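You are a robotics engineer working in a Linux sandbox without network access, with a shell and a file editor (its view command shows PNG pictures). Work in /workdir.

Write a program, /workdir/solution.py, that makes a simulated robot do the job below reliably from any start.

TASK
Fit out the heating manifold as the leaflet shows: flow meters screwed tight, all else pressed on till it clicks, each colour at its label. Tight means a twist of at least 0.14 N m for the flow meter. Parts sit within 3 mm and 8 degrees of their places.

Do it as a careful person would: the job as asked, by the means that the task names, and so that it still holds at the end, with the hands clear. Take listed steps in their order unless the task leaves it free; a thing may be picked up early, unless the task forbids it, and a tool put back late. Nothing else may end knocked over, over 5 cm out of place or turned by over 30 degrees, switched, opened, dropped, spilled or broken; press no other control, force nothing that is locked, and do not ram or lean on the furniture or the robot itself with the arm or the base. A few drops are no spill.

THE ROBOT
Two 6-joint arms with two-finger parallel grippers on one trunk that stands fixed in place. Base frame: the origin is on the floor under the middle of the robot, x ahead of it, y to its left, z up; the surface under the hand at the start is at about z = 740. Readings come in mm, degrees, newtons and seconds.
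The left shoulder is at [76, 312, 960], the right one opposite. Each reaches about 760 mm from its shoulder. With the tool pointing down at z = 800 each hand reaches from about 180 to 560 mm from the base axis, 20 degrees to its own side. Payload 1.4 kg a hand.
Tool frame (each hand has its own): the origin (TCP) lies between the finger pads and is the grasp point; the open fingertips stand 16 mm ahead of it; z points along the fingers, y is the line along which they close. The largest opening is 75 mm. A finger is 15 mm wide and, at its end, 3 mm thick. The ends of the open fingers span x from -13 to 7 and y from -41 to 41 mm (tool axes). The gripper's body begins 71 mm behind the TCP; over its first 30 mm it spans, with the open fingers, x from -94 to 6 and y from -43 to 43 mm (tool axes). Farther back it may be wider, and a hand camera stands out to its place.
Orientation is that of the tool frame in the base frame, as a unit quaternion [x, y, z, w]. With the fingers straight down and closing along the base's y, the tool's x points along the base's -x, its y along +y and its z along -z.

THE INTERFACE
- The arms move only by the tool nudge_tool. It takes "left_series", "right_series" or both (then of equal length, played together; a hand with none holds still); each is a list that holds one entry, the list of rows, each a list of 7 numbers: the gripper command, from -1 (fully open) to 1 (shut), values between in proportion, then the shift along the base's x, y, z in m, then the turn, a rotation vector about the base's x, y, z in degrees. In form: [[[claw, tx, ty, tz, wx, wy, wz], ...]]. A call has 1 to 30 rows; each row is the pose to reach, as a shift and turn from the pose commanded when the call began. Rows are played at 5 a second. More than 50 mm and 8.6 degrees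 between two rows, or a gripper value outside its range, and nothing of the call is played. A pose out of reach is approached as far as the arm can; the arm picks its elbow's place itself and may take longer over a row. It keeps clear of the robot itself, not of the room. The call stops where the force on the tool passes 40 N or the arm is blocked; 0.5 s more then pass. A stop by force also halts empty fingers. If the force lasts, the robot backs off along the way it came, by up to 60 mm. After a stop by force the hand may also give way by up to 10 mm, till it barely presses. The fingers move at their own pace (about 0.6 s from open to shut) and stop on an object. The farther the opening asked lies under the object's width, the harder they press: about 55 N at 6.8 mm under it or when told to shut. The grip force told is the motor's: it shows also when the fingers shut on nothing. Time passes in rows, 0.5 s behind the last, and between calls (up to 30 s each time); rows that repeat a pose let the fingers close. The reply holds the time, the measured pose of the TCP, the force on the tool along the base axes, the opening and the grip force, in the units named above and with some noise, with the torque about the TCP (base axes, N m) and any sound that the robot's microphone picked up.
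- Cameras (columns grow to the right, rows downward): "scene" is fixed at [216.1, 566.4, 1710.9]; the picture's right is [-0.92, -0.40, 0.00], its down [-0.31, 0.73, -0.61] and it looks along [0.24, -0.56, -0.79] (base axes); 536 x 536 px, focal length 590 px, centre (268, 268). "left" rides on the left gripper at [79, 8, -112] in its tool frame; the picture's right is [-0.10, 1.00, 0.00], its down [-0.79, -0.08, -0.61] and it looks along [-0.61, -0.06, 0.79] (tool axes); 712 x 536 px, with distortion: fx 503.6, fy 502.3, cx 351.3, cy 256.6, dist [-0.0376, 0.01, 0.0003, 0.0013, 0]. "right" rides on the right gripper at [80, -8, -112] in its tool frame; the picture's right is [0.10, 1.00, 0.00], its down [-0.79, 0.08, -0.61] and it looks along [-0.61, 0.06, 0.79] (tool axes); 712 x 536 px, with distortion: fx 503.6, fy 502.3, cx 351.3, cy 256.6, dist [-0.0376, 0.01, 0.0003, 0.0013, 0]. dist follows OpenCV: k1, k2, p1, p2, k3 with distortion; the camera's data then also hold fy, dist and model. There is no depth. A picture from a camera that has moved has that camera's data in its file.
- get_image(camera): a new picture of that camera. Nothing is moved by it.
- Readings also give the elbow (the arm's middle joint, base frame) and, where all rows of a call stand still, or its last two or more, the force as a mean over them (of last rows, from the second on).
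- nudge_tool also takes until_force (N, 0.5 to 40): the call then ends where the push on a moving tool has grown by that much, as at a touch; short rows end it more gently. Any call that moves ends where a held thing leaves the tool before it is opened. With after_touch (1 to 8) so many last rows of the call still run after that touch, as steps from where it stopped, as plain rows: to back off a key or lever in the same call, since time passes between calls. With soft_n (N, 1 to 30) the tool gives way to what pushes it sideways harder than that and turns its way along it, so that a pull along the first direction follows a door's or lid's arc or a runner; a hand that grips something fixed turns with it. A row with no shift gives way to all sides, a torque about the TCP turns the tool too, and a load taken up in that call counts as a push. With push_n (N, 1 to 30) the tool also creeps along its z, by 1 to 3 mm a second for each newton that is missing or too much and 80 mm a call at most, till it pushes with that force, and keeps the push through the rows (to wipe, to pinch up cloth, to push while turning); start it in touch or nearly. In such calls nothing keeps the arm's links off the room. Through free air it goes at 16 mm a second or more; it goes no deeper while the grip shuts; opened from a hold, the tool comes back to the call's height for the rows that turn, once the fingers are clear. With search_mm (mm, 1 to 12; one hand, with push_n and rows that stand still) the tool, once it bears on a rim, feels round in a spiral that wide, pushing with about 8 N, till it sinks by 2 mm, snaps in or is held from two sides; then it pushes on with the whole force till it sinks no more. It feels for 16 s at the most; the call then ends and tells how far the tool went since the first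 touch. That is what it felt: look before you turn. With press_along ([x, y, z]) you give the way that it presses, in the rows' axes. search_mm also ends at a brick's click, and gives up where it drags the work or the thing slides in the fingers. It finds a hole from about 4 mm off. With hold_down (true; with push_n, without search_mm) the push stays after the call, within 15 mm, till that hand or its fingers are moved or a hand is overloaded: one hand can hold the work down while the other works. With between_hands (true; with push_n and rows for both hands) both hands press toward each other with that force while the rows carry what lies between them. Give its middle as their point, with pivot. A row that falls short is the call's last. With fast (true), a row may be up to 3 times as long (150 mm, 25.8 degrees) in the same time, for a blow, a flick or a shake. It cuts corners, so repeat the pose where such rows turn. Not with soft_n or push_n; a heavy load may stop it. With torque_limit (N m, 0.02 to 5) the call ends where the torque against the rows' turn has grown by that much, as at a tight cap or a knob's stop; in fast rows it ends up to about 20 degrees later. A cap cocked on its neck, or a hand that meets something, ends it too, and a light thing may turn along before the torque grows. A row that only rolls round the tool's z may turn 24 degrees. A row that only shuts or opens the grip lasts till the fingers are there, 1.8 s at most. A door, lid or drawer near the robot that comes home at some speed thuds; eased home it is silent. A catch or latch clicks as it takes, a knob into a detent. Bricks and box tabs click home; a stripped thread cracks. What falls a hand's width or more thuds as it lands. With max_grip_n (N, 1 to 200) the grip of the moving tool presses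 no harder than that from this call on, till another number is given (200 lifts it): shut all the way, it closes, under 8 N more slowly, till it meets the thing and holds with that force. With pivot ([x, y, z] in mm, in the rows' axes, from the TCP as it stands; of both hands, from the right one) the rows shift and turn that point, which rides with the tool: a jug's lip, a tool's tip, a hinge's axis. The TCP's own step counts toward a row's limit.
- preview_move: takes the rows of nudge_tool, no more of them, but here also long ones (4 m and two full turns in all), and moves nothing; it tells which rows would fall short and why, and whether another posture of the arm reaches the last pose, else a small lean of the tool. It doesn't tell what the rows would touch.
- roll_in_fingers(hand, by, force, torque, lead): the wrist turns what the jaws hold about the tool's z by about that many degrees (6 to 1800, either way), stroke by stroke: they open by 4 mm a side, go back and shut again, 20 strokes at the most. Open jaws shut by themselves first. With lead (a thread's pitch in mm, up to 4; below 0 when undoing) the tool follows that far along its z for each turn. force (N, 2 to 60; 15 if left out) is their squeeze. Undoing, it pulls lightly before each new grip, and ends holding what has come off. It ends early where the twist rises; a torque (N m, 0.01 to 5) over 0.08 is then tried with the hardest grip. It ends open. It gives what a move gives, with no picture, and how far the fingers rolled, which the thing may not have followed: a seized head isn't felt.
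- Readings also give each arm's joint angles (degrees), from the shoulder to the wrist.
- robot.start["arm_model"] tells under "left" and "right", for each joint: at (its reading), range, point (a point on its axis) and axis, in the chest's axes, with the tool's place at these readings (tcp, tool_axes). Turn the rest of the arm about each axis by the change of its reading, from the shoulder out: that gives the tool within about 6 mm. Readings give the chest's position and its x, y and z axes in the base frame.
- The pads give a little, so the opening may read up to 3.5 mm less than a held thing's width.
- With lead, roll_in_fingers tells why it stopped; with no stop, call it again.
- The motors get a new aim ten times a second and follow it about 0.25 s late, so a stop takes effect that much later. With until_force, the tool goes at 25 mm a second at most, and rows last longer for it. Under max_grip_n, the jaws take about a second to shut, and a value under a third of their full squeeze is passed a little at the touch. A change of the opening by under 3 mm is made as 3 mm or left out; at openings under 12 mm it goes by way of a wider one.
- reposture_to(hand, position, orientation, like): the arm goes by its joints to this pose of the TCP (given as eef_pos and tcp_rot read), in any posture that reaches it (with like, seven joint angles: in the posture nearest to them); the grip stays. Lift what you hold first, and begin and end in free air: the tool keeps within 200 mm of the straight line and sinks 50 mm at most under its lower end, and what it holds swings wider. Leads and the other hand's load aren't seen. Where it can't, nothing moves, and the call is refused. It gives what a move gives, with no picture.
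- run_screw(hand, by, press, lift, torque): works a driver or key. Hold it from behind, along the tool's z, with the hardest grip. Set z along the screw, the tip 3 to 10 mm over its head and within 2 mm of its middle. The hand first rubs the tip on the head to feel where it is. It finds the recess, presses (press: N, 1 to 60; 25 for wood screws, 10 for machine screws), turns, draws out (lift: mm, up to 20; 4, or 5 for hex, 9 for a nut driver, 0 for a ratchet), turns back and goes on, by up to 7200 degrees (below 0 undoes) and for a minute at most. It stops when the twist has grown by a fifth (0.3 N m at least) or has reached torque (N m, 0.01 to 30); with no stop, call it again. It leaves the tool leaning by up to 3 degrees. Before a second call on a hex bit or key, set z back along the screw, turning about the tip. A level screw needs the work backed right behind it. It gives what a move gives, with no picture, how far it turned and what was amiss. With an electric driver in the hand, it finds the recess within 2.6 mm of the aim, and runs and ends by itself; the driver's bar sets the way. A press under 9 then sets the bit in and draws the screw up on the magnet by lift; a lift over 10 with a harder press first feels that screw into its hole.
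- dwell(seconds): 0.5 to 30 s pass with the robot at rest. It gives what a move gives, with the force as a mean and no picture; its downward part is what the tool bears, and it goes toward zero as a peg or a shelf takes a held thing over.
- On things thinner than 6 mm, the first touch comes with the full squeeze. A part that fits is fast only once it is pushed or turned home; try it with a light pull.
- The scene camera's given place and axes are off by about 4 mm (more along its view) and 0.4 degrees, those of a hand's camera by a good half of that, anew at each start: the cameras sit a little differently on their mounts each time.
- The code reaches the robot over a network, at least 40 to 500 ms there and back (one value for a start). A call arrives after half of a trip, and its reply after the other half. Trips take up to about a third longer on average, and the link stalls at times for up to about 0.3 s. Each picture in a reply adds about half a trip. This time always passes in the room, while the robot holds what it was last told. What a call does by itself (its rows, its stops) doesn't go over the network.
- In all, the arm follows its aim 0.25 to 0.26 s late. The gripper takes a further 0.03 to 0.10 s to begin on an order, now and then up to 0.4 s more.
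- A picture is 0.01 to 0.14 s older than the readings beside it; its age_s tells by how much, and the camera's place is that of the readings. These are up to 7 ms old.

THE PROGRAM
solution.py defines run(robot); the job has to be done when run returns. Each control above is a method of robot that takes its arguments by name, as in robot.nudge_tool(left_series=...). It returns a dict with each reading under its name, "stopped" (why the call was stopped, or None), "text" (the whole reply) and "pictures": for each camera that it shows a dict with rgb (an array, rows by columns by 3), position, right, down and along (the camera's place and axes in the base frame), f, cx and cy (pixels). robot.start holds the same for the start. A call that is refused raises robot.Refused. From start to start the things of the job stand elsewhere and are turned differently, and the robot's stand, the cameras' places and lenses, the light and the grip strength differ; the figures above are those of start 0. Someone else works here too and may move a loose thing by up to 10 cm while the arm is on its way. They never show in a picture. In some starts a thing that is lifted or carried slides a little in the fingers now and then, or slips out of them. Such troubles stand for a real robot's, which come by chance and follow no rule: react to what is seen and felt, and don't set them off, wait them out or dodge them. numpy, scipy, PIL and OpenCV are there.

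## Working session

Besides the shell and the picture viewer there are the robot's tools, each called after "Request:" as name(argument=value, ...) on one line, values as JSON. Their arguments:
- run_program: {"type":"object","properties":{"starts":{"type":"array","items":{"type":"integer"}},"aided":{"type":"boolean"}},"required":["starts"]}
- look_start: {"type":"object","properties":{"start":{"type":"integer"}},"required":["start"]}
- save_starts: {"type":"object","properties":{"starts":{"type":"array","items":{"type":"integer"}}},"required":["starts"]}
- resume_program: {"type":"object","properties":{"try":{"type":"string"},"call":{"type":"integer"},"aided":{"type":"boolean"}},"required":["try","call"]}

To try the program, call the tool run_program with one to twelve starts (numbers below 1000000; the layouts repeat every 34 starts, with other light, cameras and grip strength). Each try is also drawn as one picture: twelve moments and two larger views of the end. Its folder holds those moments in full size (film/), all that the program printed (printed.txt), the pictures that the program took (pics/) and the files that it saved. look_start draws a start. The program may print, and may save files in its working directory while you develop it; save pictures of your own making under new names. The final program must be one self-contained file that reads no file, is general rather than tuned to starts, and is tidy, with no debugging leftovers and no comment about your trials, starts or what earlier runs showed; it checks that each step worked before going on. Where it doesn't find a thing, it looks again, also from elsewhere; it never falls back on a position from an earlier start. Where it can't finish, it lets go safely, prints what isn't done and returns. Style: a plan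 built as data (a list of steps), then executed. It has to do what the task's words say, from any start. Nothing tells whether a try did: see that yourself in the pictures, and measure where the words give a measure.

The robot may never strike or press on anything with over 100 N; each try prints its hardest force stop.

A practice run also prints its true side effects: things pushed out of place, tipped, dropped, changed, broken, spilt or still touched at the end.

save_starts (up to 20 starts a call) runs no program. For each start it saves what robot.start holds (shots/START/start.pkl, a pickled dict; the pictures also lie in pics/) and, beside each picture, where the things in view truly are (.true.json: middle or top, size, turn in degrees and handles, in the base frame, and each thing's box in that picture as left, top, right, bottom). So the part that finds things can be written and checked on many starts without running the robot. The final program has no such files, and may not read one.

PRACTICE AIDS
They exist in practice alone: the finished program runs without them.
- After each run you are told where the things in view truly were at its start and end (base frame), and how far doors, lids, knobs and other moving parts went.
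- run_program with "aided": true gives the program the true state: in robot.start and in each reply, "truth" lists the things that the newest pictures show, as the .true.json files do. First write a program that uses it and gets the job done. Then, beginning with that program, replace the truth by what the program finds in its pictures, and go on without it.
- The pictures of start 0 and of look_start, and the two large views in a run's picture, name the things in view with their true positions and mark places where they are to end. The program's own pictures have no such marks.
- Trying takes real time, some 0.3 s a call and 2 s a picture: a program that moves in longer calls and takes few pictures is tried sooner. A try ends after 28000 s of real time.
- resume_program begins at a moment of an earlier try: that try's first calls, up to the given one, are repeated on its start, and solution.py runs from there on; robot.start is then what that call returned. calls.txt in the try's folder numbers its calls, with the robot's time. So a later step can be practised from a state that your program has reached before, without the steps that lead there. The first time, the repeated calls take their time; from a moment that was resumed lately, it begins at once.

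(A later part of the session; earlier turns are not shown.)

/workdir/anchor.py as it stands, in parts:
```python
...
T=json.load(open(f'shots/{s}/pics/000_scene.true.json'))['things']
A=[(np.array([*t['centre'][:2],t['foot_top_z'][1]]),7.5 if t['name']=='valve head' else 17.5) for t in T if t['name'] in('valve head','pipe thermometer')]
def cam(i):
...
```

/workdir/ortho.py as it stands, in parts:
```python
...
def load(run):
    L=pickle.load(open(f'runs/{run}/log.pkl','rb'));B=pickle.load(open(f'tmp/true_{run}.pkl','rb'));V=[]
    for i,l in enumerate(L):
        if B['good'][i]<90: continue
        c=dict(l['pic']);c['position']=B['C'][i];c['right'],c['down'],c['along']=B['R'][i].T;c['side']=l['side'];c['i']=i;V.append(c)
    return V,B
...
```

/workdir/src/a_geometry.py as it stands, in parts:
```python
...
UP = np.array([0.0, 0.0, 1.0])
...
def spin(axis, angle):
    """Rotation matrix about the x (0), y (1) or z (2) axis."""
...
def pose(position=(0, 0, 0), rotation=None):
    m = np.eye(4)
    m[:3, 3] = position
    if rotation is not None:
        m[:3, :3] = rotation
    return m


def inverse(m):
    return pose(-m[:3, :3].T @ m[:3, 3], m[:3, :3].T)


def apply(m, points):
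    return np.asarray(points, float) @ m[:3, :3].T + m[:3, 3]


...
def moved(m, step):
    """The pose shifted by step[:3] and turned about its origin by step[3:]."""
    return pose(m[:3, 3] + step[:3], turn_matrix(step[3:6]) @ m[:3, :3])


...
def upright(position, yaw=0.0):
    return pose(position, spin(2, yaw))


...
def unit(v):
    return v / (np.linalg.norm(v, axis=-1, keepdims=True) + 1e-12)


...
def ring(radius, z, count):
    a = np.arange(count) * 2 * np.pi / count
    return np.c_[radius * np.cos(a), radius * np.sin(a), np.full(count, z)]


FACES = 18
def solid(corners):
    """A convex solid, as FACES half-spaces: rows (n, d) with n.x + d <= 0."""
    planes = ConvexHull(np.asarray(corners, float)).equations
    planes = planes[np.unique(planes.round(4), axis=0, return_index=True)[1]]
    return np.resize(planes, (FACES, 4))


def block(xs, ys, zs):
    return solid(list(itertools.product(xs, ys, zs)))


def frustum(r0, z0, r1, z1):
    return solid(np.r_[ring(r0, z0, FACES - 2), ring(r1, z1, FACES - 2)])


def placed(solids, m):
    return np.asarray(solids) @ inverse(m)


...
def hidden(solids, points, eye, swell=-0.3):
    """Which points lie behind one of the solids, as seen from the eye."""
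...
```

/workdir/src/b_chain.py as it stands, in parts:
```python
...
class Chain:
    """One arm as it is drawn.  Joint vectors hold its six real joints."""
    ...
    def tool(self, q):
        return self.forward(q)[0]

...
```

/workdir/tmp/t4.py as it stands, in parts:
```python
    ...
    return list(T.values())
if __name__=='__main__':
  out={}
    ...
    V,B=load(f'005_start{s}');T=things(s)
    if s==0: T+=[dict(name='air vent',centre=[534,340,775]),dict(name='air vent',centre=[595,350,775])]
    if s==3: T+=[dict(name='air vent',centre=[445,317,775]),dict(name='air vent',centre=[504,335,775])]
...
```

```bash
cd /workdir && cat > src/c_vision.py <<'E'


# ------------------------------------------------------------------ vision

# hue from, hue to, least saturation, most saturation, least value, most value
COLOURS = {
    "red": (340, 372, 0.42, 1, 25, 255),
    "pink": (335, 380, 0.14, 0.7, 60, 255),
    "orange": (14, 35, 0.50, 1, 60, 255),
    "yellow": (38, 64, 0.48, 1, 60, 255),
    "green": (85, 160, 0.28, 1, 30, 255),
    "blue": (198, 236, 0.40, 1, 30, 255),
    "purple": (250, 305, 0.28, 1, 30, 255),
    "brass": (22, 62, 0.45, 1, 20, 255),
    "white": (0, 360, 0, 0.22, 135, 255),
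    "grey": (0, 360, 0, 0.38, 62, 235),
    "black": (0, 360, 0, 0.55, 0, 80),
}


@dataclass
class Shape:
    """What a thing looks like and what room it takes, in its own frame."""
    edges: np.ndarray       # rows of a point and the way the edge runs there
    cones: list             # (r0, z0, r1, z1), whose sides show as outlines
    solids: np.ndarray
    marks: list             # (colour names, points that show one of them)

    def outline(self, eye):
        rows = [self.edges]
        bearing, far = np.arctan2(eye[1], eye[0]), np.hypot(eye[0], eye[1])
        for r0, z0, r1, z1 in self.cones:
            cosine = (r0 + (r1 - r0) * (eye[2] - z0) / (z1 - z0)) / far
            if abs(cosine) < 0.95:
                for a in bearing + np.array([1, -1]) * np.arccos(cosine):
                    way = np.array([np.cos(a), np.sin(a), 0])
                    rows.append(line(r0 * way + z0 * UP, r1 * way + z1 * UP))
        return np.vstack(rows)


def line(start, end, pitch=2.0):
    start, end = np.array(start, float), np.array(end, float)
    count = max(1, int(np.linalg.norm(end - start) / pitch))
    along = (np.arange(count)[:, None] + 0.75) / (count + 0.5)
    return np.c_[start + along * (end - start),
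                 np.tile(unit(end - start), (count, 1))]


def loop(corners, pitch=2.0):
    return np.vstack([line(a, b, pitch)
                      for a, b in zip(corners, np.roll(corners, -1, 0))])


def circle(radius, z, x=0.0, y=0.0, pitch=2.5):
    ways = ring(1, 0, max(8, int(2 * np.pi * radius / pitch)))
    return np.c_[ways * radius + (x, y, z), np.cross(UP, ways)]


def freedom(x=0, y=0, z=0, tilt=0, yaw=0, axes=np.eye(3)):
    """How far a guessed pose may be off, as columns of steps."""
    return np.kron(np.eye(2), axes) * (x, y, z, tilt, tilt, yaw)


@dataclass
class Fit:
    pose: np.ndarray
    support: float = 0.0            # how much of the outline was found, 0 to 1
    count: int = 0                  # how many of its points were in view
    stray: float = 0.0              # how far from the guess, in its freedoms
    information: np.ndarray = None  # what the picture tells about the step


class View:
    """A hand camera's picture, with the camera's pose in the world."""

    GRIPPER_ROWS = 0.22     # the bottom of each picture shows the grey gripper

    def __init__(self, picture, camera, fingers):
        self.pose, self.fingers = camera, fingers
        self.focal = np.array([picture["f"], picture.get("fy", picture["f"])])
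        self.centre = np.array([picture["cx"], picture["cy"]])
        self.distortion = picture.get("dist", np.zeros(5))
        rgb = picture["rgb"].astype(np.float32)
        height, width = rgb.shape[:2]
        self.size = np.array([width, height * (1 - self.GRIPPER_ROWS)])
        grey = rgb[-30:, width // 3:2 * width // 3].mean((0, 1))
        self.rgb = cv2.GaussianBlur(rgb * (grey.mean() / grey), (0, 0), 0.7)
        soft = cv2.GaussianBlur(self.rgb, (0, 0), 0.9)
        self.hsv = cv2.cvtColor(soft, cv2.COLOR_RGB2HSV)
        du, dv = (cv2.Sobel(soft, -1, *way) / 8 for way in ((1, 0), (0, 1)))
        self.slopes = np.dstack(
            [(du * du).sum(2), (du * dv).sum(2), (dv * dv).sum(2)])
        self.masks = {}

    @property
    def eye(self):
        return self.pose[:3, 3]

    def project(self, points):
        local = (points - self.eye) @ self.pose[:3, :3]
        flat = local[..., :2] / np.maximum(local[..., 2:], 1e-3)
        x, y = np.moveaxis(np.clip(flat, -1.5, 1.5), -1, 0)
        k1, k2, p1, p2, k3 = self.distortion
        r2 = x * x + y * y
        gain = 1 + r2 * (k1 + r2 * (k2 + r2 * k3))
        return self.centre + self.focal * np.stack(
            [x * gain + 2 * p1 * x * y + p2 * (r2 + 2 * x * x),
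             y * gain + p1 * (r2 + 2 * y * y) + 2 * p2 * x * y], -1)

    def sees(self, points, solids=None):
        """Which points are in the picture and not behind anything."""
        pixels = self.project(points)
        seen = ((pixels > 4) & (pixels < self.size - 5)).all(1)
        seen[seen] = ~hidden(self.fingers, points[seen], self.eye, 1.5)
        if solids is not None and len(solids):
            seen[seen] = ~hidden(solids, points[seen], self.eye)
        return seen

    @staticmethod
    def sample(image, pixels):
        flat = pixels.reshape(len(pixels), -1, 2).astype(np.float32)
        values = np.concatenate([
            cv2.remap(image, flat[i:i + 30000], None, cv2.INTER_LINEAR)
            for i in range(0, len(flat), 30000)])
        return values.reshape(pixels.shape[:-1] + image.shape[2:])

    def mask(self, name):
        if name not in self.masks:
            low, high, *rest = COLOURS[name]
            hue, saturation, value = np.moveaxis(self.hsv, -1, 0)
            found = (((hue - low) % 360 <= high - low)
                     & (saturation >= rest[0]) & (saturation <= rest[1])
                     & (value >= rest[2]) & (np.minimum(value, 255) <= rest[3]))
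            found[int(self.size[1]):] = False
            self.masks[name] = found.astype(np.float32)
        return self.masks[name]

    def share(self, names, points):
        """The share of the points (last but one axis) with such a colour."""
        mask = np.max([self.mask(name) for name in names], 0)
        return self.sample(mask, self.project(points)).mean(-1)

    def colour_scores(self, shape, rotation, places):
        """How well the shape's colours show, for it standing at each place."""
        return np.array([self.share(names, places[:, None] + points @ rotation.T)
                         for names, points in shape.marks])

    def edge_strength(self, pixels, normals):
        """0 to 1: how clear an edge with that normal shows at each pixel."""
        uu, uv, vv = np.moveaxis(self.sample(self.slopes, pixels), -1, 0)
        u, v = np.moveaxis(normals, -1, 0)
        across = np.maximum(uu * u * u + 2 * uv * u * v + vv * v * v, 0)
        along = np.maximum(uu + vv - across, 0)
        clear = np.maximum(np.sqrt(across) - 1.5 * np.sqrt(along) - 0.7, 0)
        return clear / (clear + 2.5)

    def nearest_edges(self, pixels, normals, reach):
        """How far along its normal each pixel's edge lies, and its weight."""
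        steps = np.arange(-reach - 1, reach + 1.1, 0.5)
        spots = pixels[:, None] + steps[:, None] * normals[:, None]
        aside = normals[:, None, ::-1] * (1, -1)
        colours = sum(self.sample(self.rgb, spots + k * aside)
                      for k in (-1, 0, 1)) / 3
        rise = np.linalg.norm(colours[:, 3:] - colours[:, :-3], axis=2)
        steps = (steps[4:-1] + steps[1:-4]) / 2
        before, peak, after = rise[:, :-2], rise[:, 1:-1], rise[:, 2:]
        height = peak * (peak >= before) * (peak >= after)
        best = (np.sqrt(height) * np.exp(-0.5 * (steps / reach)**2)).argmax(1)
        at = np.arange(len(pixels)), best
        fine = (before - after)[at] / ((before + after - 2 * peak)[at] - 1e-6)
        return (steps[best] + np.clip(fine, -1, 1) / 4,
                np.clip((height[at] - 4) / 12, 0, 1))

    def trace(self, shape, where, others):
        """The outline that is in view: points, their pixels and normals."""
        rows = shape.outline(apply(inverse(where), self.eye))
        points = apply(where, rows[:, :3])
        seen = self.sees(points, np.vstack([placed(shape.solids, where), others]))
        points, ways = points[seen], rows[seen, 3:] @ where[:3, :3].T
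        pixels = self.project(points)
        ways = unit(self.project(points + 0.1 * ways) - pixels)
        return points, pixels, ways[:, ::-1] * (1, -1)

    def sweep(self, pixels, normals, reach):
        """The shift in the picture that lays an outline best on the edges."""
        span = np.arange(-reach, reach + 0.1, 1.0 if reach < 9 else 1.5)
        shifts = np.array(list(itertools.product(span, span)))
        scores = self.edge_strength(pixels + shifts[:, None], normals).mean(1)
        scores *= 1 - 0.15 * (shifts**2).sum(1) / reach**2
        return shifts[scores.argmax()]

    def fit(self, shape, guess, free, others, sweep=0, pivot=None):
        """Lays the shape's outline on the picture's edges.

        free holds the guess's freedoms, as steps about the pivot."""
        pivot = pose(guess[:3, 3] if pivot is None else pivot)
        amounts, where = np.zeros(free.shape[1]), guess
        rounds = [None] * bool(sweep) + [6] * (sweep > 15) + [4, 3, 2, 1.5, 1.5]
        for reach in rounds:
            points, pixels, normals = self.trace(shape, where, others)
            if len(points) < 12:
                return Fit(guess)
            if reach is None:
                offsets = normals @ self.sweep(pixels, normals, sweep)
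                weights, scale = np.ones(len(points)), 10
            else:
                offsets, weights = self.nearest_edges(pixels, normals, reach)
                scale = reach / 2.5
            pulls = np.stack([((self.project(points + 0.01 * way) - pixels)
                               * normals).sum(1) / 0.01 for way in np.eye(3)], 1)
            levers = points - pivot[:3, 3] - (free @ amounts)[:3]
            slopes = np.c_[pulls, np.radians(np.cross(levers, pulls))]
            rows, change = slopes @ free, np.zeros(len(amounts))
            for loose in (3, 2, 1, 1):
                misses = (offsets - rows @ change) / (scale * loose)
                trust = weights / (1 + misses**2)**2 / max(1.0, scale)**2
                change = np.linalg.solve(
                    rows.T * trust @ rows + np.eye(len(amounts)),
                    rows.T * trust @ offsets - amounts)
            amounts = amounts + change
            where = moved(pivot, free @ amounts) @ inverse(pivot) @ guess
        spots = pixels + normals * (rows @ change)[:, None]
        return Fit(where, self.edge_strength(spots, normals).mean(), len(points),
                   np.linalg.norm(amounts), slopes.T * trust @ slopes)
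E
cat > dev/common.py <<'E'
import sys,os,json,glob,pickle
sys.path.insert(0,'/workdir')
for f in sorted(glob.glob('/workdir/src/*.py')): exec(compile(open(f).read(),f,'exec'))
np.set_printoptions(precision=2,suppress=True,linewidth=190,floatmode='fixed')
def things(s):
    T={}
    for f in glob.glob(f'/workdir/shots/{s}/pics/*.true.json'):
        for t in json.load(open(f))['things']: T[(t['name'],*t['centre'])]=t
    T=list(T.values())
    M=sorted([t for t in T if t['name']=='flow meter'],key=lambda t:t['centre'][0])
    if len(M)==4:
        T=[t for t in T if t['name']!='air vent']
        for m in M[2:]: T.append(dict(name='air vent',centre=list(np.array(m['centre'])+spin(2,m['yaw'])@[-61,0,-2]),yaw=m['yaw'],foot_top_z=[747,804]))
    return T
def draw(view,items,scale=1,others=None):
    im=np.clip(view.rgb,0,255).astype(np.uint8)[...,::-1].copy()
    if scale!=1: im=cv2.resize(im,None,fx=scale,fy=scale,interpolation=cv2.INTER_CUBIC)
    for shape,where,*col in items:
        for u in view.trace(shape,where,np.zeros((0,FACES,4)) if others is None else others)[1]: cv2.circle(im,tuple((((u+.5)*scale-.5)*16).astype(int)),10 if scale==1 else 18,col[0] if col else (0,255,0),-1,cv2.LINE_AA,4)
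    return im
def crop(view,items,centre,half=42,size=300,others=None):
    u=view.project(np.array([centre],float))[0];h=half*503/np.linalg.norm(centre-view.eye);s=size/2/h
    A=np.array([[-s,0,size/2+s*u[0]],[0,-s,size/2+s*u[1]]])
    im=cv2.warpAffine(np.clip(view.rgb,0,255).astype(np.uint8)[...,::-1].copy(),A,(size,size),flags=cv2.INTER_CUBIC)
    for shape,where,*col in items:
        for p in view.trace(shape,where,np.zeros((0,FACES,4)) if others is None else others)[1]: cv2.circle(im,tuple(((A[:,:2]@p+A[:,2])*16).astype(int)),14,col[0] if col else (0,255,0),-1,cv2.LINE_AA,4)
    return im
def sheet(ims,cols,path='/workdir/tmp/a.png'):
    ims=list(ims);ims+=[np.zeros_like(ims[0])]*(-len(ims)%cols)
    cv2.imwrite(path,np.vstack([np.hstack(ims[i:i+cols]) for i in range(0,len(ims),cols)]))
def true_views(s):
    L=pickle.load(open(f'/workdir/runs/005_start{s}/log.pkl','rb'));B=pickle.load(open(f'/workdir/tmp/true_005_start{s}.pkl','rb'))
    for i,l in enumerate(L):
        if B['good'][i]<90: continue
        side=l['side'];p=l['pic'];C=pose(B['C'][i],B['R'][i]);mount=inverse(Chain(side).tool(np.delete(l['r'][side+'_joint angles'],2)))@pose(p['position'],np.c_[p['right'],p['down'],p['along']])
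        yield i,l,C,placed(finger_solids(75),C@inverse(mount))
E
cat > src/d_things.py <<'E'


# ------------------------------------------------------------------ things

# a finger's sections: z in the tool frame, x from, x to, thickness
FINGER = [(17, -5, 6.5, 2.5), (0, -20, 7, 6.5), (-20, -39, 7, 14),
          (-40, -62, 7, 26), (-50, -88, 7, 31), (-64, -88, 7, 31)]


def finger_corners(gap, side, sections):
    return [(x, side * (gap / 2 + y), z) for z, x0, x1, thick in sections
            for x in (x0, x1) for y in (0, thick)]


def finger_solids(gap):
    return np.array([solid(finger_corners(gap, side, FINGER[i:i + 2]))
                     for side in (1, -1) for i in range(len(FINGER) - 1)])
E
cat > dev/fitparts.py <<'E'
exec(open('/workdir/dev/common.py').read())
NONE=np.zeros((0,FACES,4))
def turned(cones,circles): return Shape(np.vstack([circle(*c) for c in circles]),cones,np.array([frustum(*c) for c in cones]),[])
def meter(rn=12.3,z0=12,z1=26,rt=8,zt=58,a=32.5,b=38,c=43.5,rr=8.1):
    return turned([(rn,z0,rn,z1),(rt,z1,rt,zt)],[(rn,z0),(rt,z1)])
def collar(r=17,h=21,ri=8.8,z0=0): return turned([(r,z0,r,h)],[(r,z0),(r,h),(ri,h)])
def head(rn=18.5,zn=12,r=20,rb=20.7,b0=15,b1=20,zc=48,rc=17,h=52,rd=8,z0=0):
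    return turned([(rn,z0,rn,zn),(r,zn,r,b0),(rb,b0,rb,b1),(r,b1,r,zc),(r,zc,rc,h)],[(rn,z0),(r,zn),(rb,b0),(r,b1),(r,zc),(rc,h),(rd,h)])
def thermo(r=20,z0=12,h=24,rd=17.5,zd=24.5): return turned([(r,z0,r,h)],[(r,z0),(r,h),(rd,zd)])
def vent(r=16,z0=12,z1=46,rc=13,z2=50,rk=4.7,h=57): return turned([(r,z0,r,z1),(r,z1,rc,z2),(rk,z2,rk,h)],[(r,z0),(r,z1),(rc,z2),(rk,z2),(rk,h)])
def handle(w=10,d=7.5,h=19,t=2.5,e=28,zi=6,zo=11,ht=24,k=18,zk=18,z0=0):
    E=[loop([(-d,-w,z),(d,-w,z),(d,w,z),(-d,w,z)]) for z in(z0,h)]+[line((x,y,z0),(x,y,h)) for x in(-d,d) for y in(-w,w)];S=[block((-d,d),(-w,w),(z0,h))]
    for s in(1,-1):
        P=[(w,zi),(e,zo),(e,ht),(k,ht),(w,zk)];S.append(solid([(x,s*y,z) for x in(-t,t) for y,z in P]))
        for x in(-t,t): E+=[line((x,s*a[0],a[1]),(x,s*b[0],b[1])) for a,b in zip(P,P[1:])]
        E.append(line((-t,s*e,ht),(t,s*e,ht)))
    return Shape(np.vstack(E),[],np.array(S),[])
MODELS={'flow meter':meter,'lock collar':collar,'valve head':head,'pipe thermometer':thermo,'air vent':vent,'wing handle':handle}
if __name__=='__main__':
  import inspect
  data={k:[] for k in MODELS}
  for s in(0,1,3):
    T=things(s);W=[upright((*t['centre'][:2],t['foot_top_z'][0]),t['yaw']+90) for t in T];S=[placed(MODELS[t['name']]().solids,w) for t,w in zip(T,W)]
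    for i,l,C,F in true_views(s):
        v=None
        for k,(t,w) in enumerate(zip(T,W)):
            d=w[:3,3]-C[:3,3]
            if np.linalg.norm(d)>(470 if 'thermo' in t['name'] or 'handle' in t['name'] else 390): continue
            if v is None: v=View(l['pic'],C,F)
            if not v.sees(apply(w,ring(18,20,6))).all(): continue
            data[t['name']].append(((s,k),v,w,np.vstack(S[:k]+S[k+1:])))
        if v is not None: v.hsv=v.slopes=None
  ims=[]
  for name,fn in MODELS.items():
    D=data[name];N=list(inspect.signature(fn).parameters);p0=np.array(fn.__defaults__,float);p=p0.copy();inst=sorted({d[0] for d in D});X=np.zeros((len(inst),4))
    W=lambda d,X:moved(d[2],np.r_[X[inst.index(d[0])][:3],0,0,X[inst.index(d[0])][3]])
    for R in(4,3,3,2,2,1.5,1.5):
        sh=fn(*p);A=[];B=[];Wt=[]
        for d in D:
            v=d[1];w=W(d,X);eye=apply(inverse(w),v.eye);rows=sh.outline(eye);P=apply(w,rows[:,:3]);ok=v.sees(P,np.vstack([placed(sh.solids,w),d[3]]))
            if ok.sum()<10: continue
            P=P[ok];uv=v.project(P);n=unit(v.project(P+.1*rows[ok,3:]@w[:3,:3].T)-uv)[:,::-1]*[1,-1];off,wt=v.nearest_edges(uv,n,R);J=np.zeros((len(P),len(p)+X.size))
            for j in range(len(p)):
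                for e in(1e-5,-1e-5):
                    q=p.copy();q[j]+=e;key=(name,R,tuple(q));cache=globals().setdefault('CACHE',{})
                    if key not in cache: cache[key]=fn(*q)
                    r2=cache[key].outline(eye)
                    if len(r2)==len(rows): J[:,j]=((v.project(apply(w,r2[ok,:3]))-uv)*n).sum(1)/e;break
            for j in range(4):
                X2=X.copy();X2[inst.index(d[0]),j]+=1e-3;J[:,len(p)+4*inst.index(d[0])+j]=((v.project(apply(W(d,X2),rows[ok,:3]))-uv)*n).sum(1)/1e-3
            A.append(J);B.append(off);Wt.append(wt)
        A=np.vstack(A);B=np.concatenate(B);Wt=np.concatenate(Wt);pr=np.r_[np.full(len(p),1.),np.tile([1,1,30,.3],len(inst))];x=np.zeros(A.shape[1])
        for it in range(5):
            t=Wt/(1+((B-A@x)/(R/2.5))**2)**2/4;x=np.linalg.solve(A.T*t@A+np.diag(pr),A.T*t@B-pr*np.r_[p-p0,X.ravel()])
        p=p+x[:len(p)];X=X+x[len(p):].reshape(-1,4)
    print(name,len(D),{k:round(float(x),1) for k,x in zip(N,p)},'res',np.median(abs(B-A@x)[Wt>.5]).round(2),'xyz',X.std(0))
    D.sort(key=lambda d:np.linalg.norm(d[2][:3,3]-d[1].eye));ims+=[crop(d[1],[(fn(*p),W(d,X))],W(d,X)[:3,3]+[0,0,12 if 'hand' in name or 'coll' in name else 30],size=260,half=36,others=d[3]) for d in (D[:10:2] if len(D)>9 else (D*5)[:5])]
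  sheet(ims,5)
E
time python dev/fitparts.py
```

```text
flow meter 61 {'rn': 12.8, 'z0': 11.2, 'z1': 26.8, 'rt': 7.9, 'zt': 58.0, 'a': 32.5, 'b': 38.0, 'c': 43.5, 'rr': 8.1} res 0.32 xyz [0.89 1.08 0.02 0.00]
lock collar 61 {'r': 17.0, 'h': 21.2, 'ri': 8.5, 'z0': 0.4} res 0.18 xyz [0.44 0.58 0.11 0.00]
valve head 36 {'rn': 19.1, 'zn': 15.3, 'r': 21.0, 'rb': 20.9, 'b0': 15.3, 'b1': 19.4, 'zc': 47.6, 'rc': 17.9, 'h': 51.7, 'rd': 8.0, 'z0': -0.0} res 0.35 xyz [0.20 0.20 0.04 0.00]
pipe thermometer 5 {'r': 20.0, 'z0': 11.8, 'h': 23.8, 'rd': 17.1, 'zd': 25.1} res 0.2 xyz [0.31 0.21 0.04 0.00]
air vent 26 {'r': 15.9, 'z0': 11.7, 'z1': 45.2, 'rc': 12.9, 'z2': 49.2, 'rk': 4.8, 'h': 56.4} res 0.34 xyz [0.37 0.80 0.03 0.00]
wing handle 15 {'w': 9.2, 'd': 7.3, 'h': 16.9, 't': 3.0, 'e': 27.3, 'zi': 6.1, 'zo': 11.1, 'ht': 22.0, 'k': 18.7, 'zk': 16.2, 'z0': -0.2} res 0.34 xyz [0.54 0.18 0.05 0.51]
real	0m17.595s
user	0m19.664s
sys	0m1.864s
```

View /workdir/tmp/a.png

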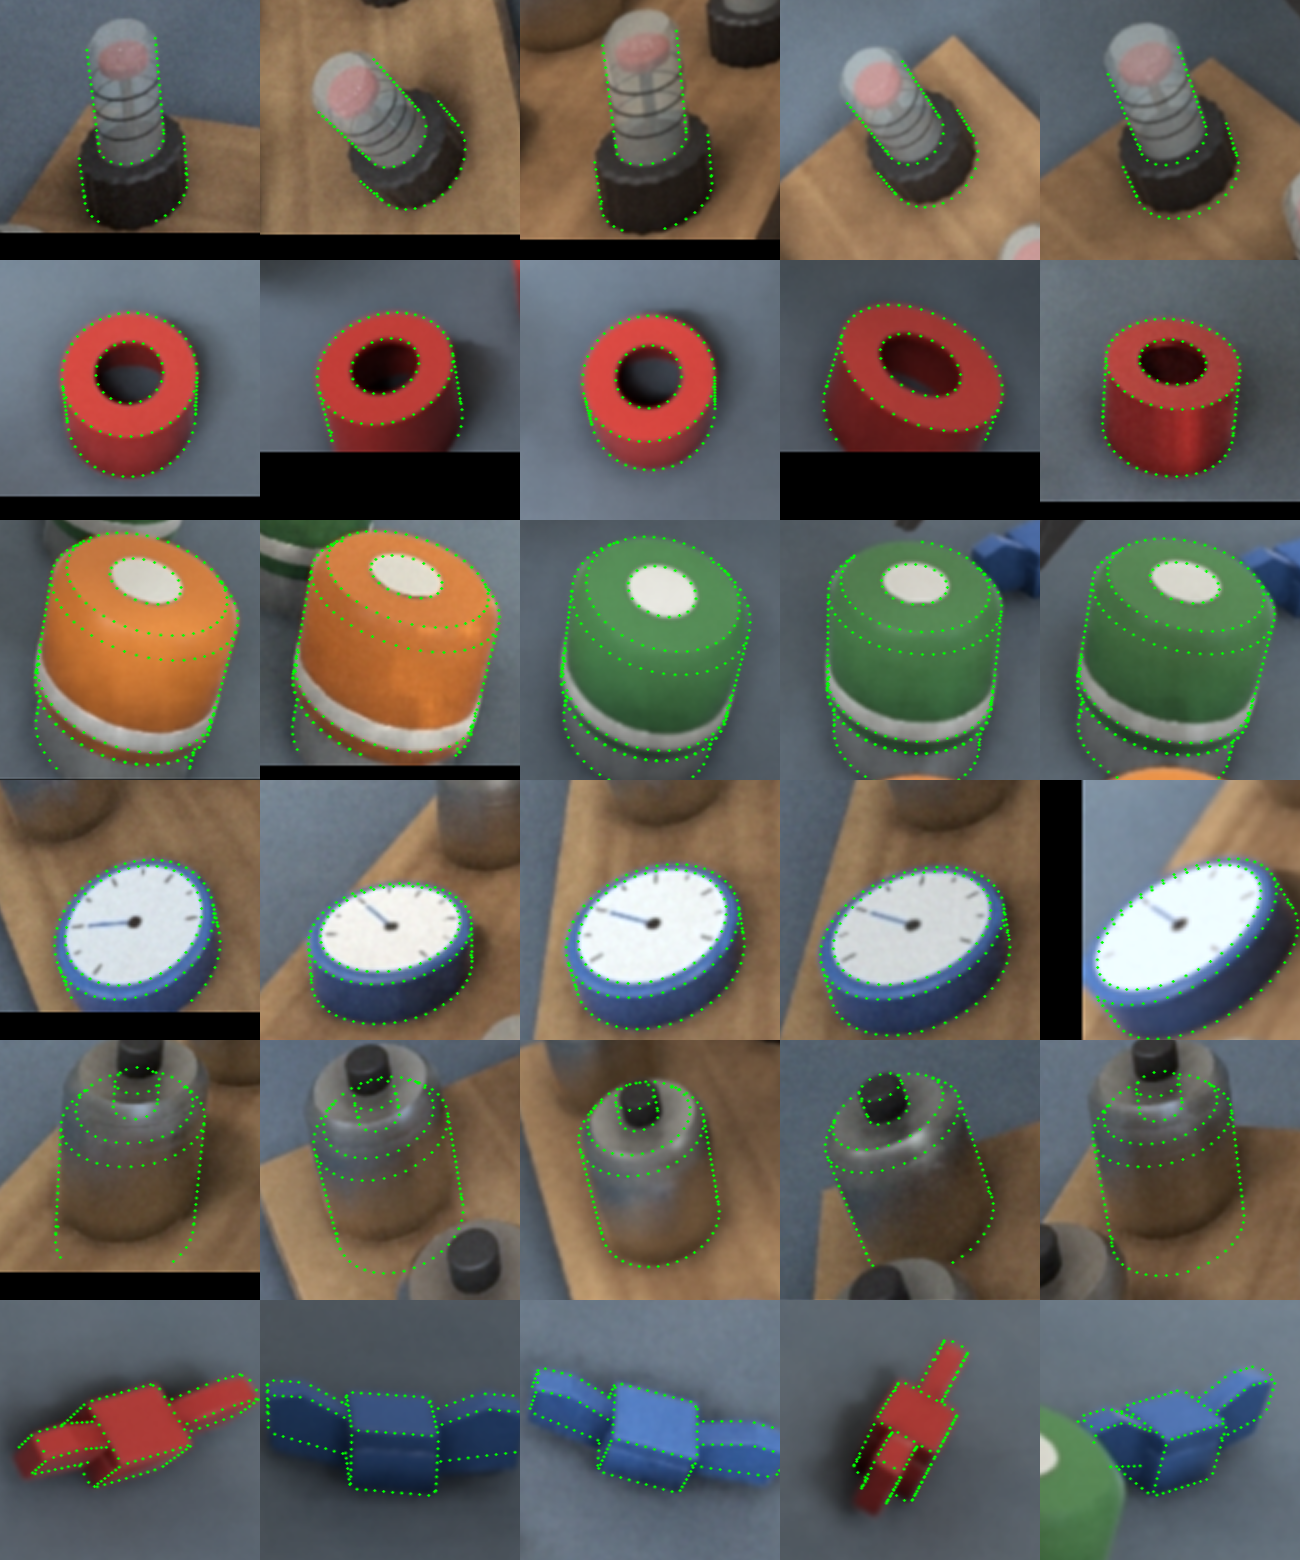

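```bash
cd /workdir && cat > tmp/t6.py <<'E'
exec(open('/workdir/dev/common.py').read())
ims=[]
for s,x0 in((0,(534.1,-77.5)),):
    D=[]
    for i,l,C,F in true_views(s):
        for x,z in((-50,805),(50,841)):
            P=np.array([x0[0]+x,x0[1]+202.5,z]);v=View(l['pic'],C,F)
            if v.sees(P+ring(15,0,6)).all(): D.append((np.linalg.norm(P-v.eye),v,P))
    D.sort(key=lambda d:d[0])
    for r,v,P in D[:12]:
        sh=Shape(np.vstack([circle(9.5,-4),loop([(-3,-5,8),(3,-5,8),(3,5,8),(-3,5,8)],1.)]),[],np.zeros((0,FACES,4)),[])
        ims.append(crop(v,[(sh,pose(P))],P,half=25,size=320))
sheet(ims,4)
E
python tmp/t6.py; python - <<'E'
import pickle,numpy as np
A=np.array([[*d['left_eef_pos'],*d['right_eef_pos']] for d in (pickle.load(open(f'/workdir/shots/{s}/start.pkl','rb')) for s in range(34))]);print(A.min(0),A.max(0))
E
```

```text
[ 231.5  126.1 1002.2  241.9 -482.7 1002.3] [ 327.   489.4 1031.6  303.6 -148.3 1031. ]
```

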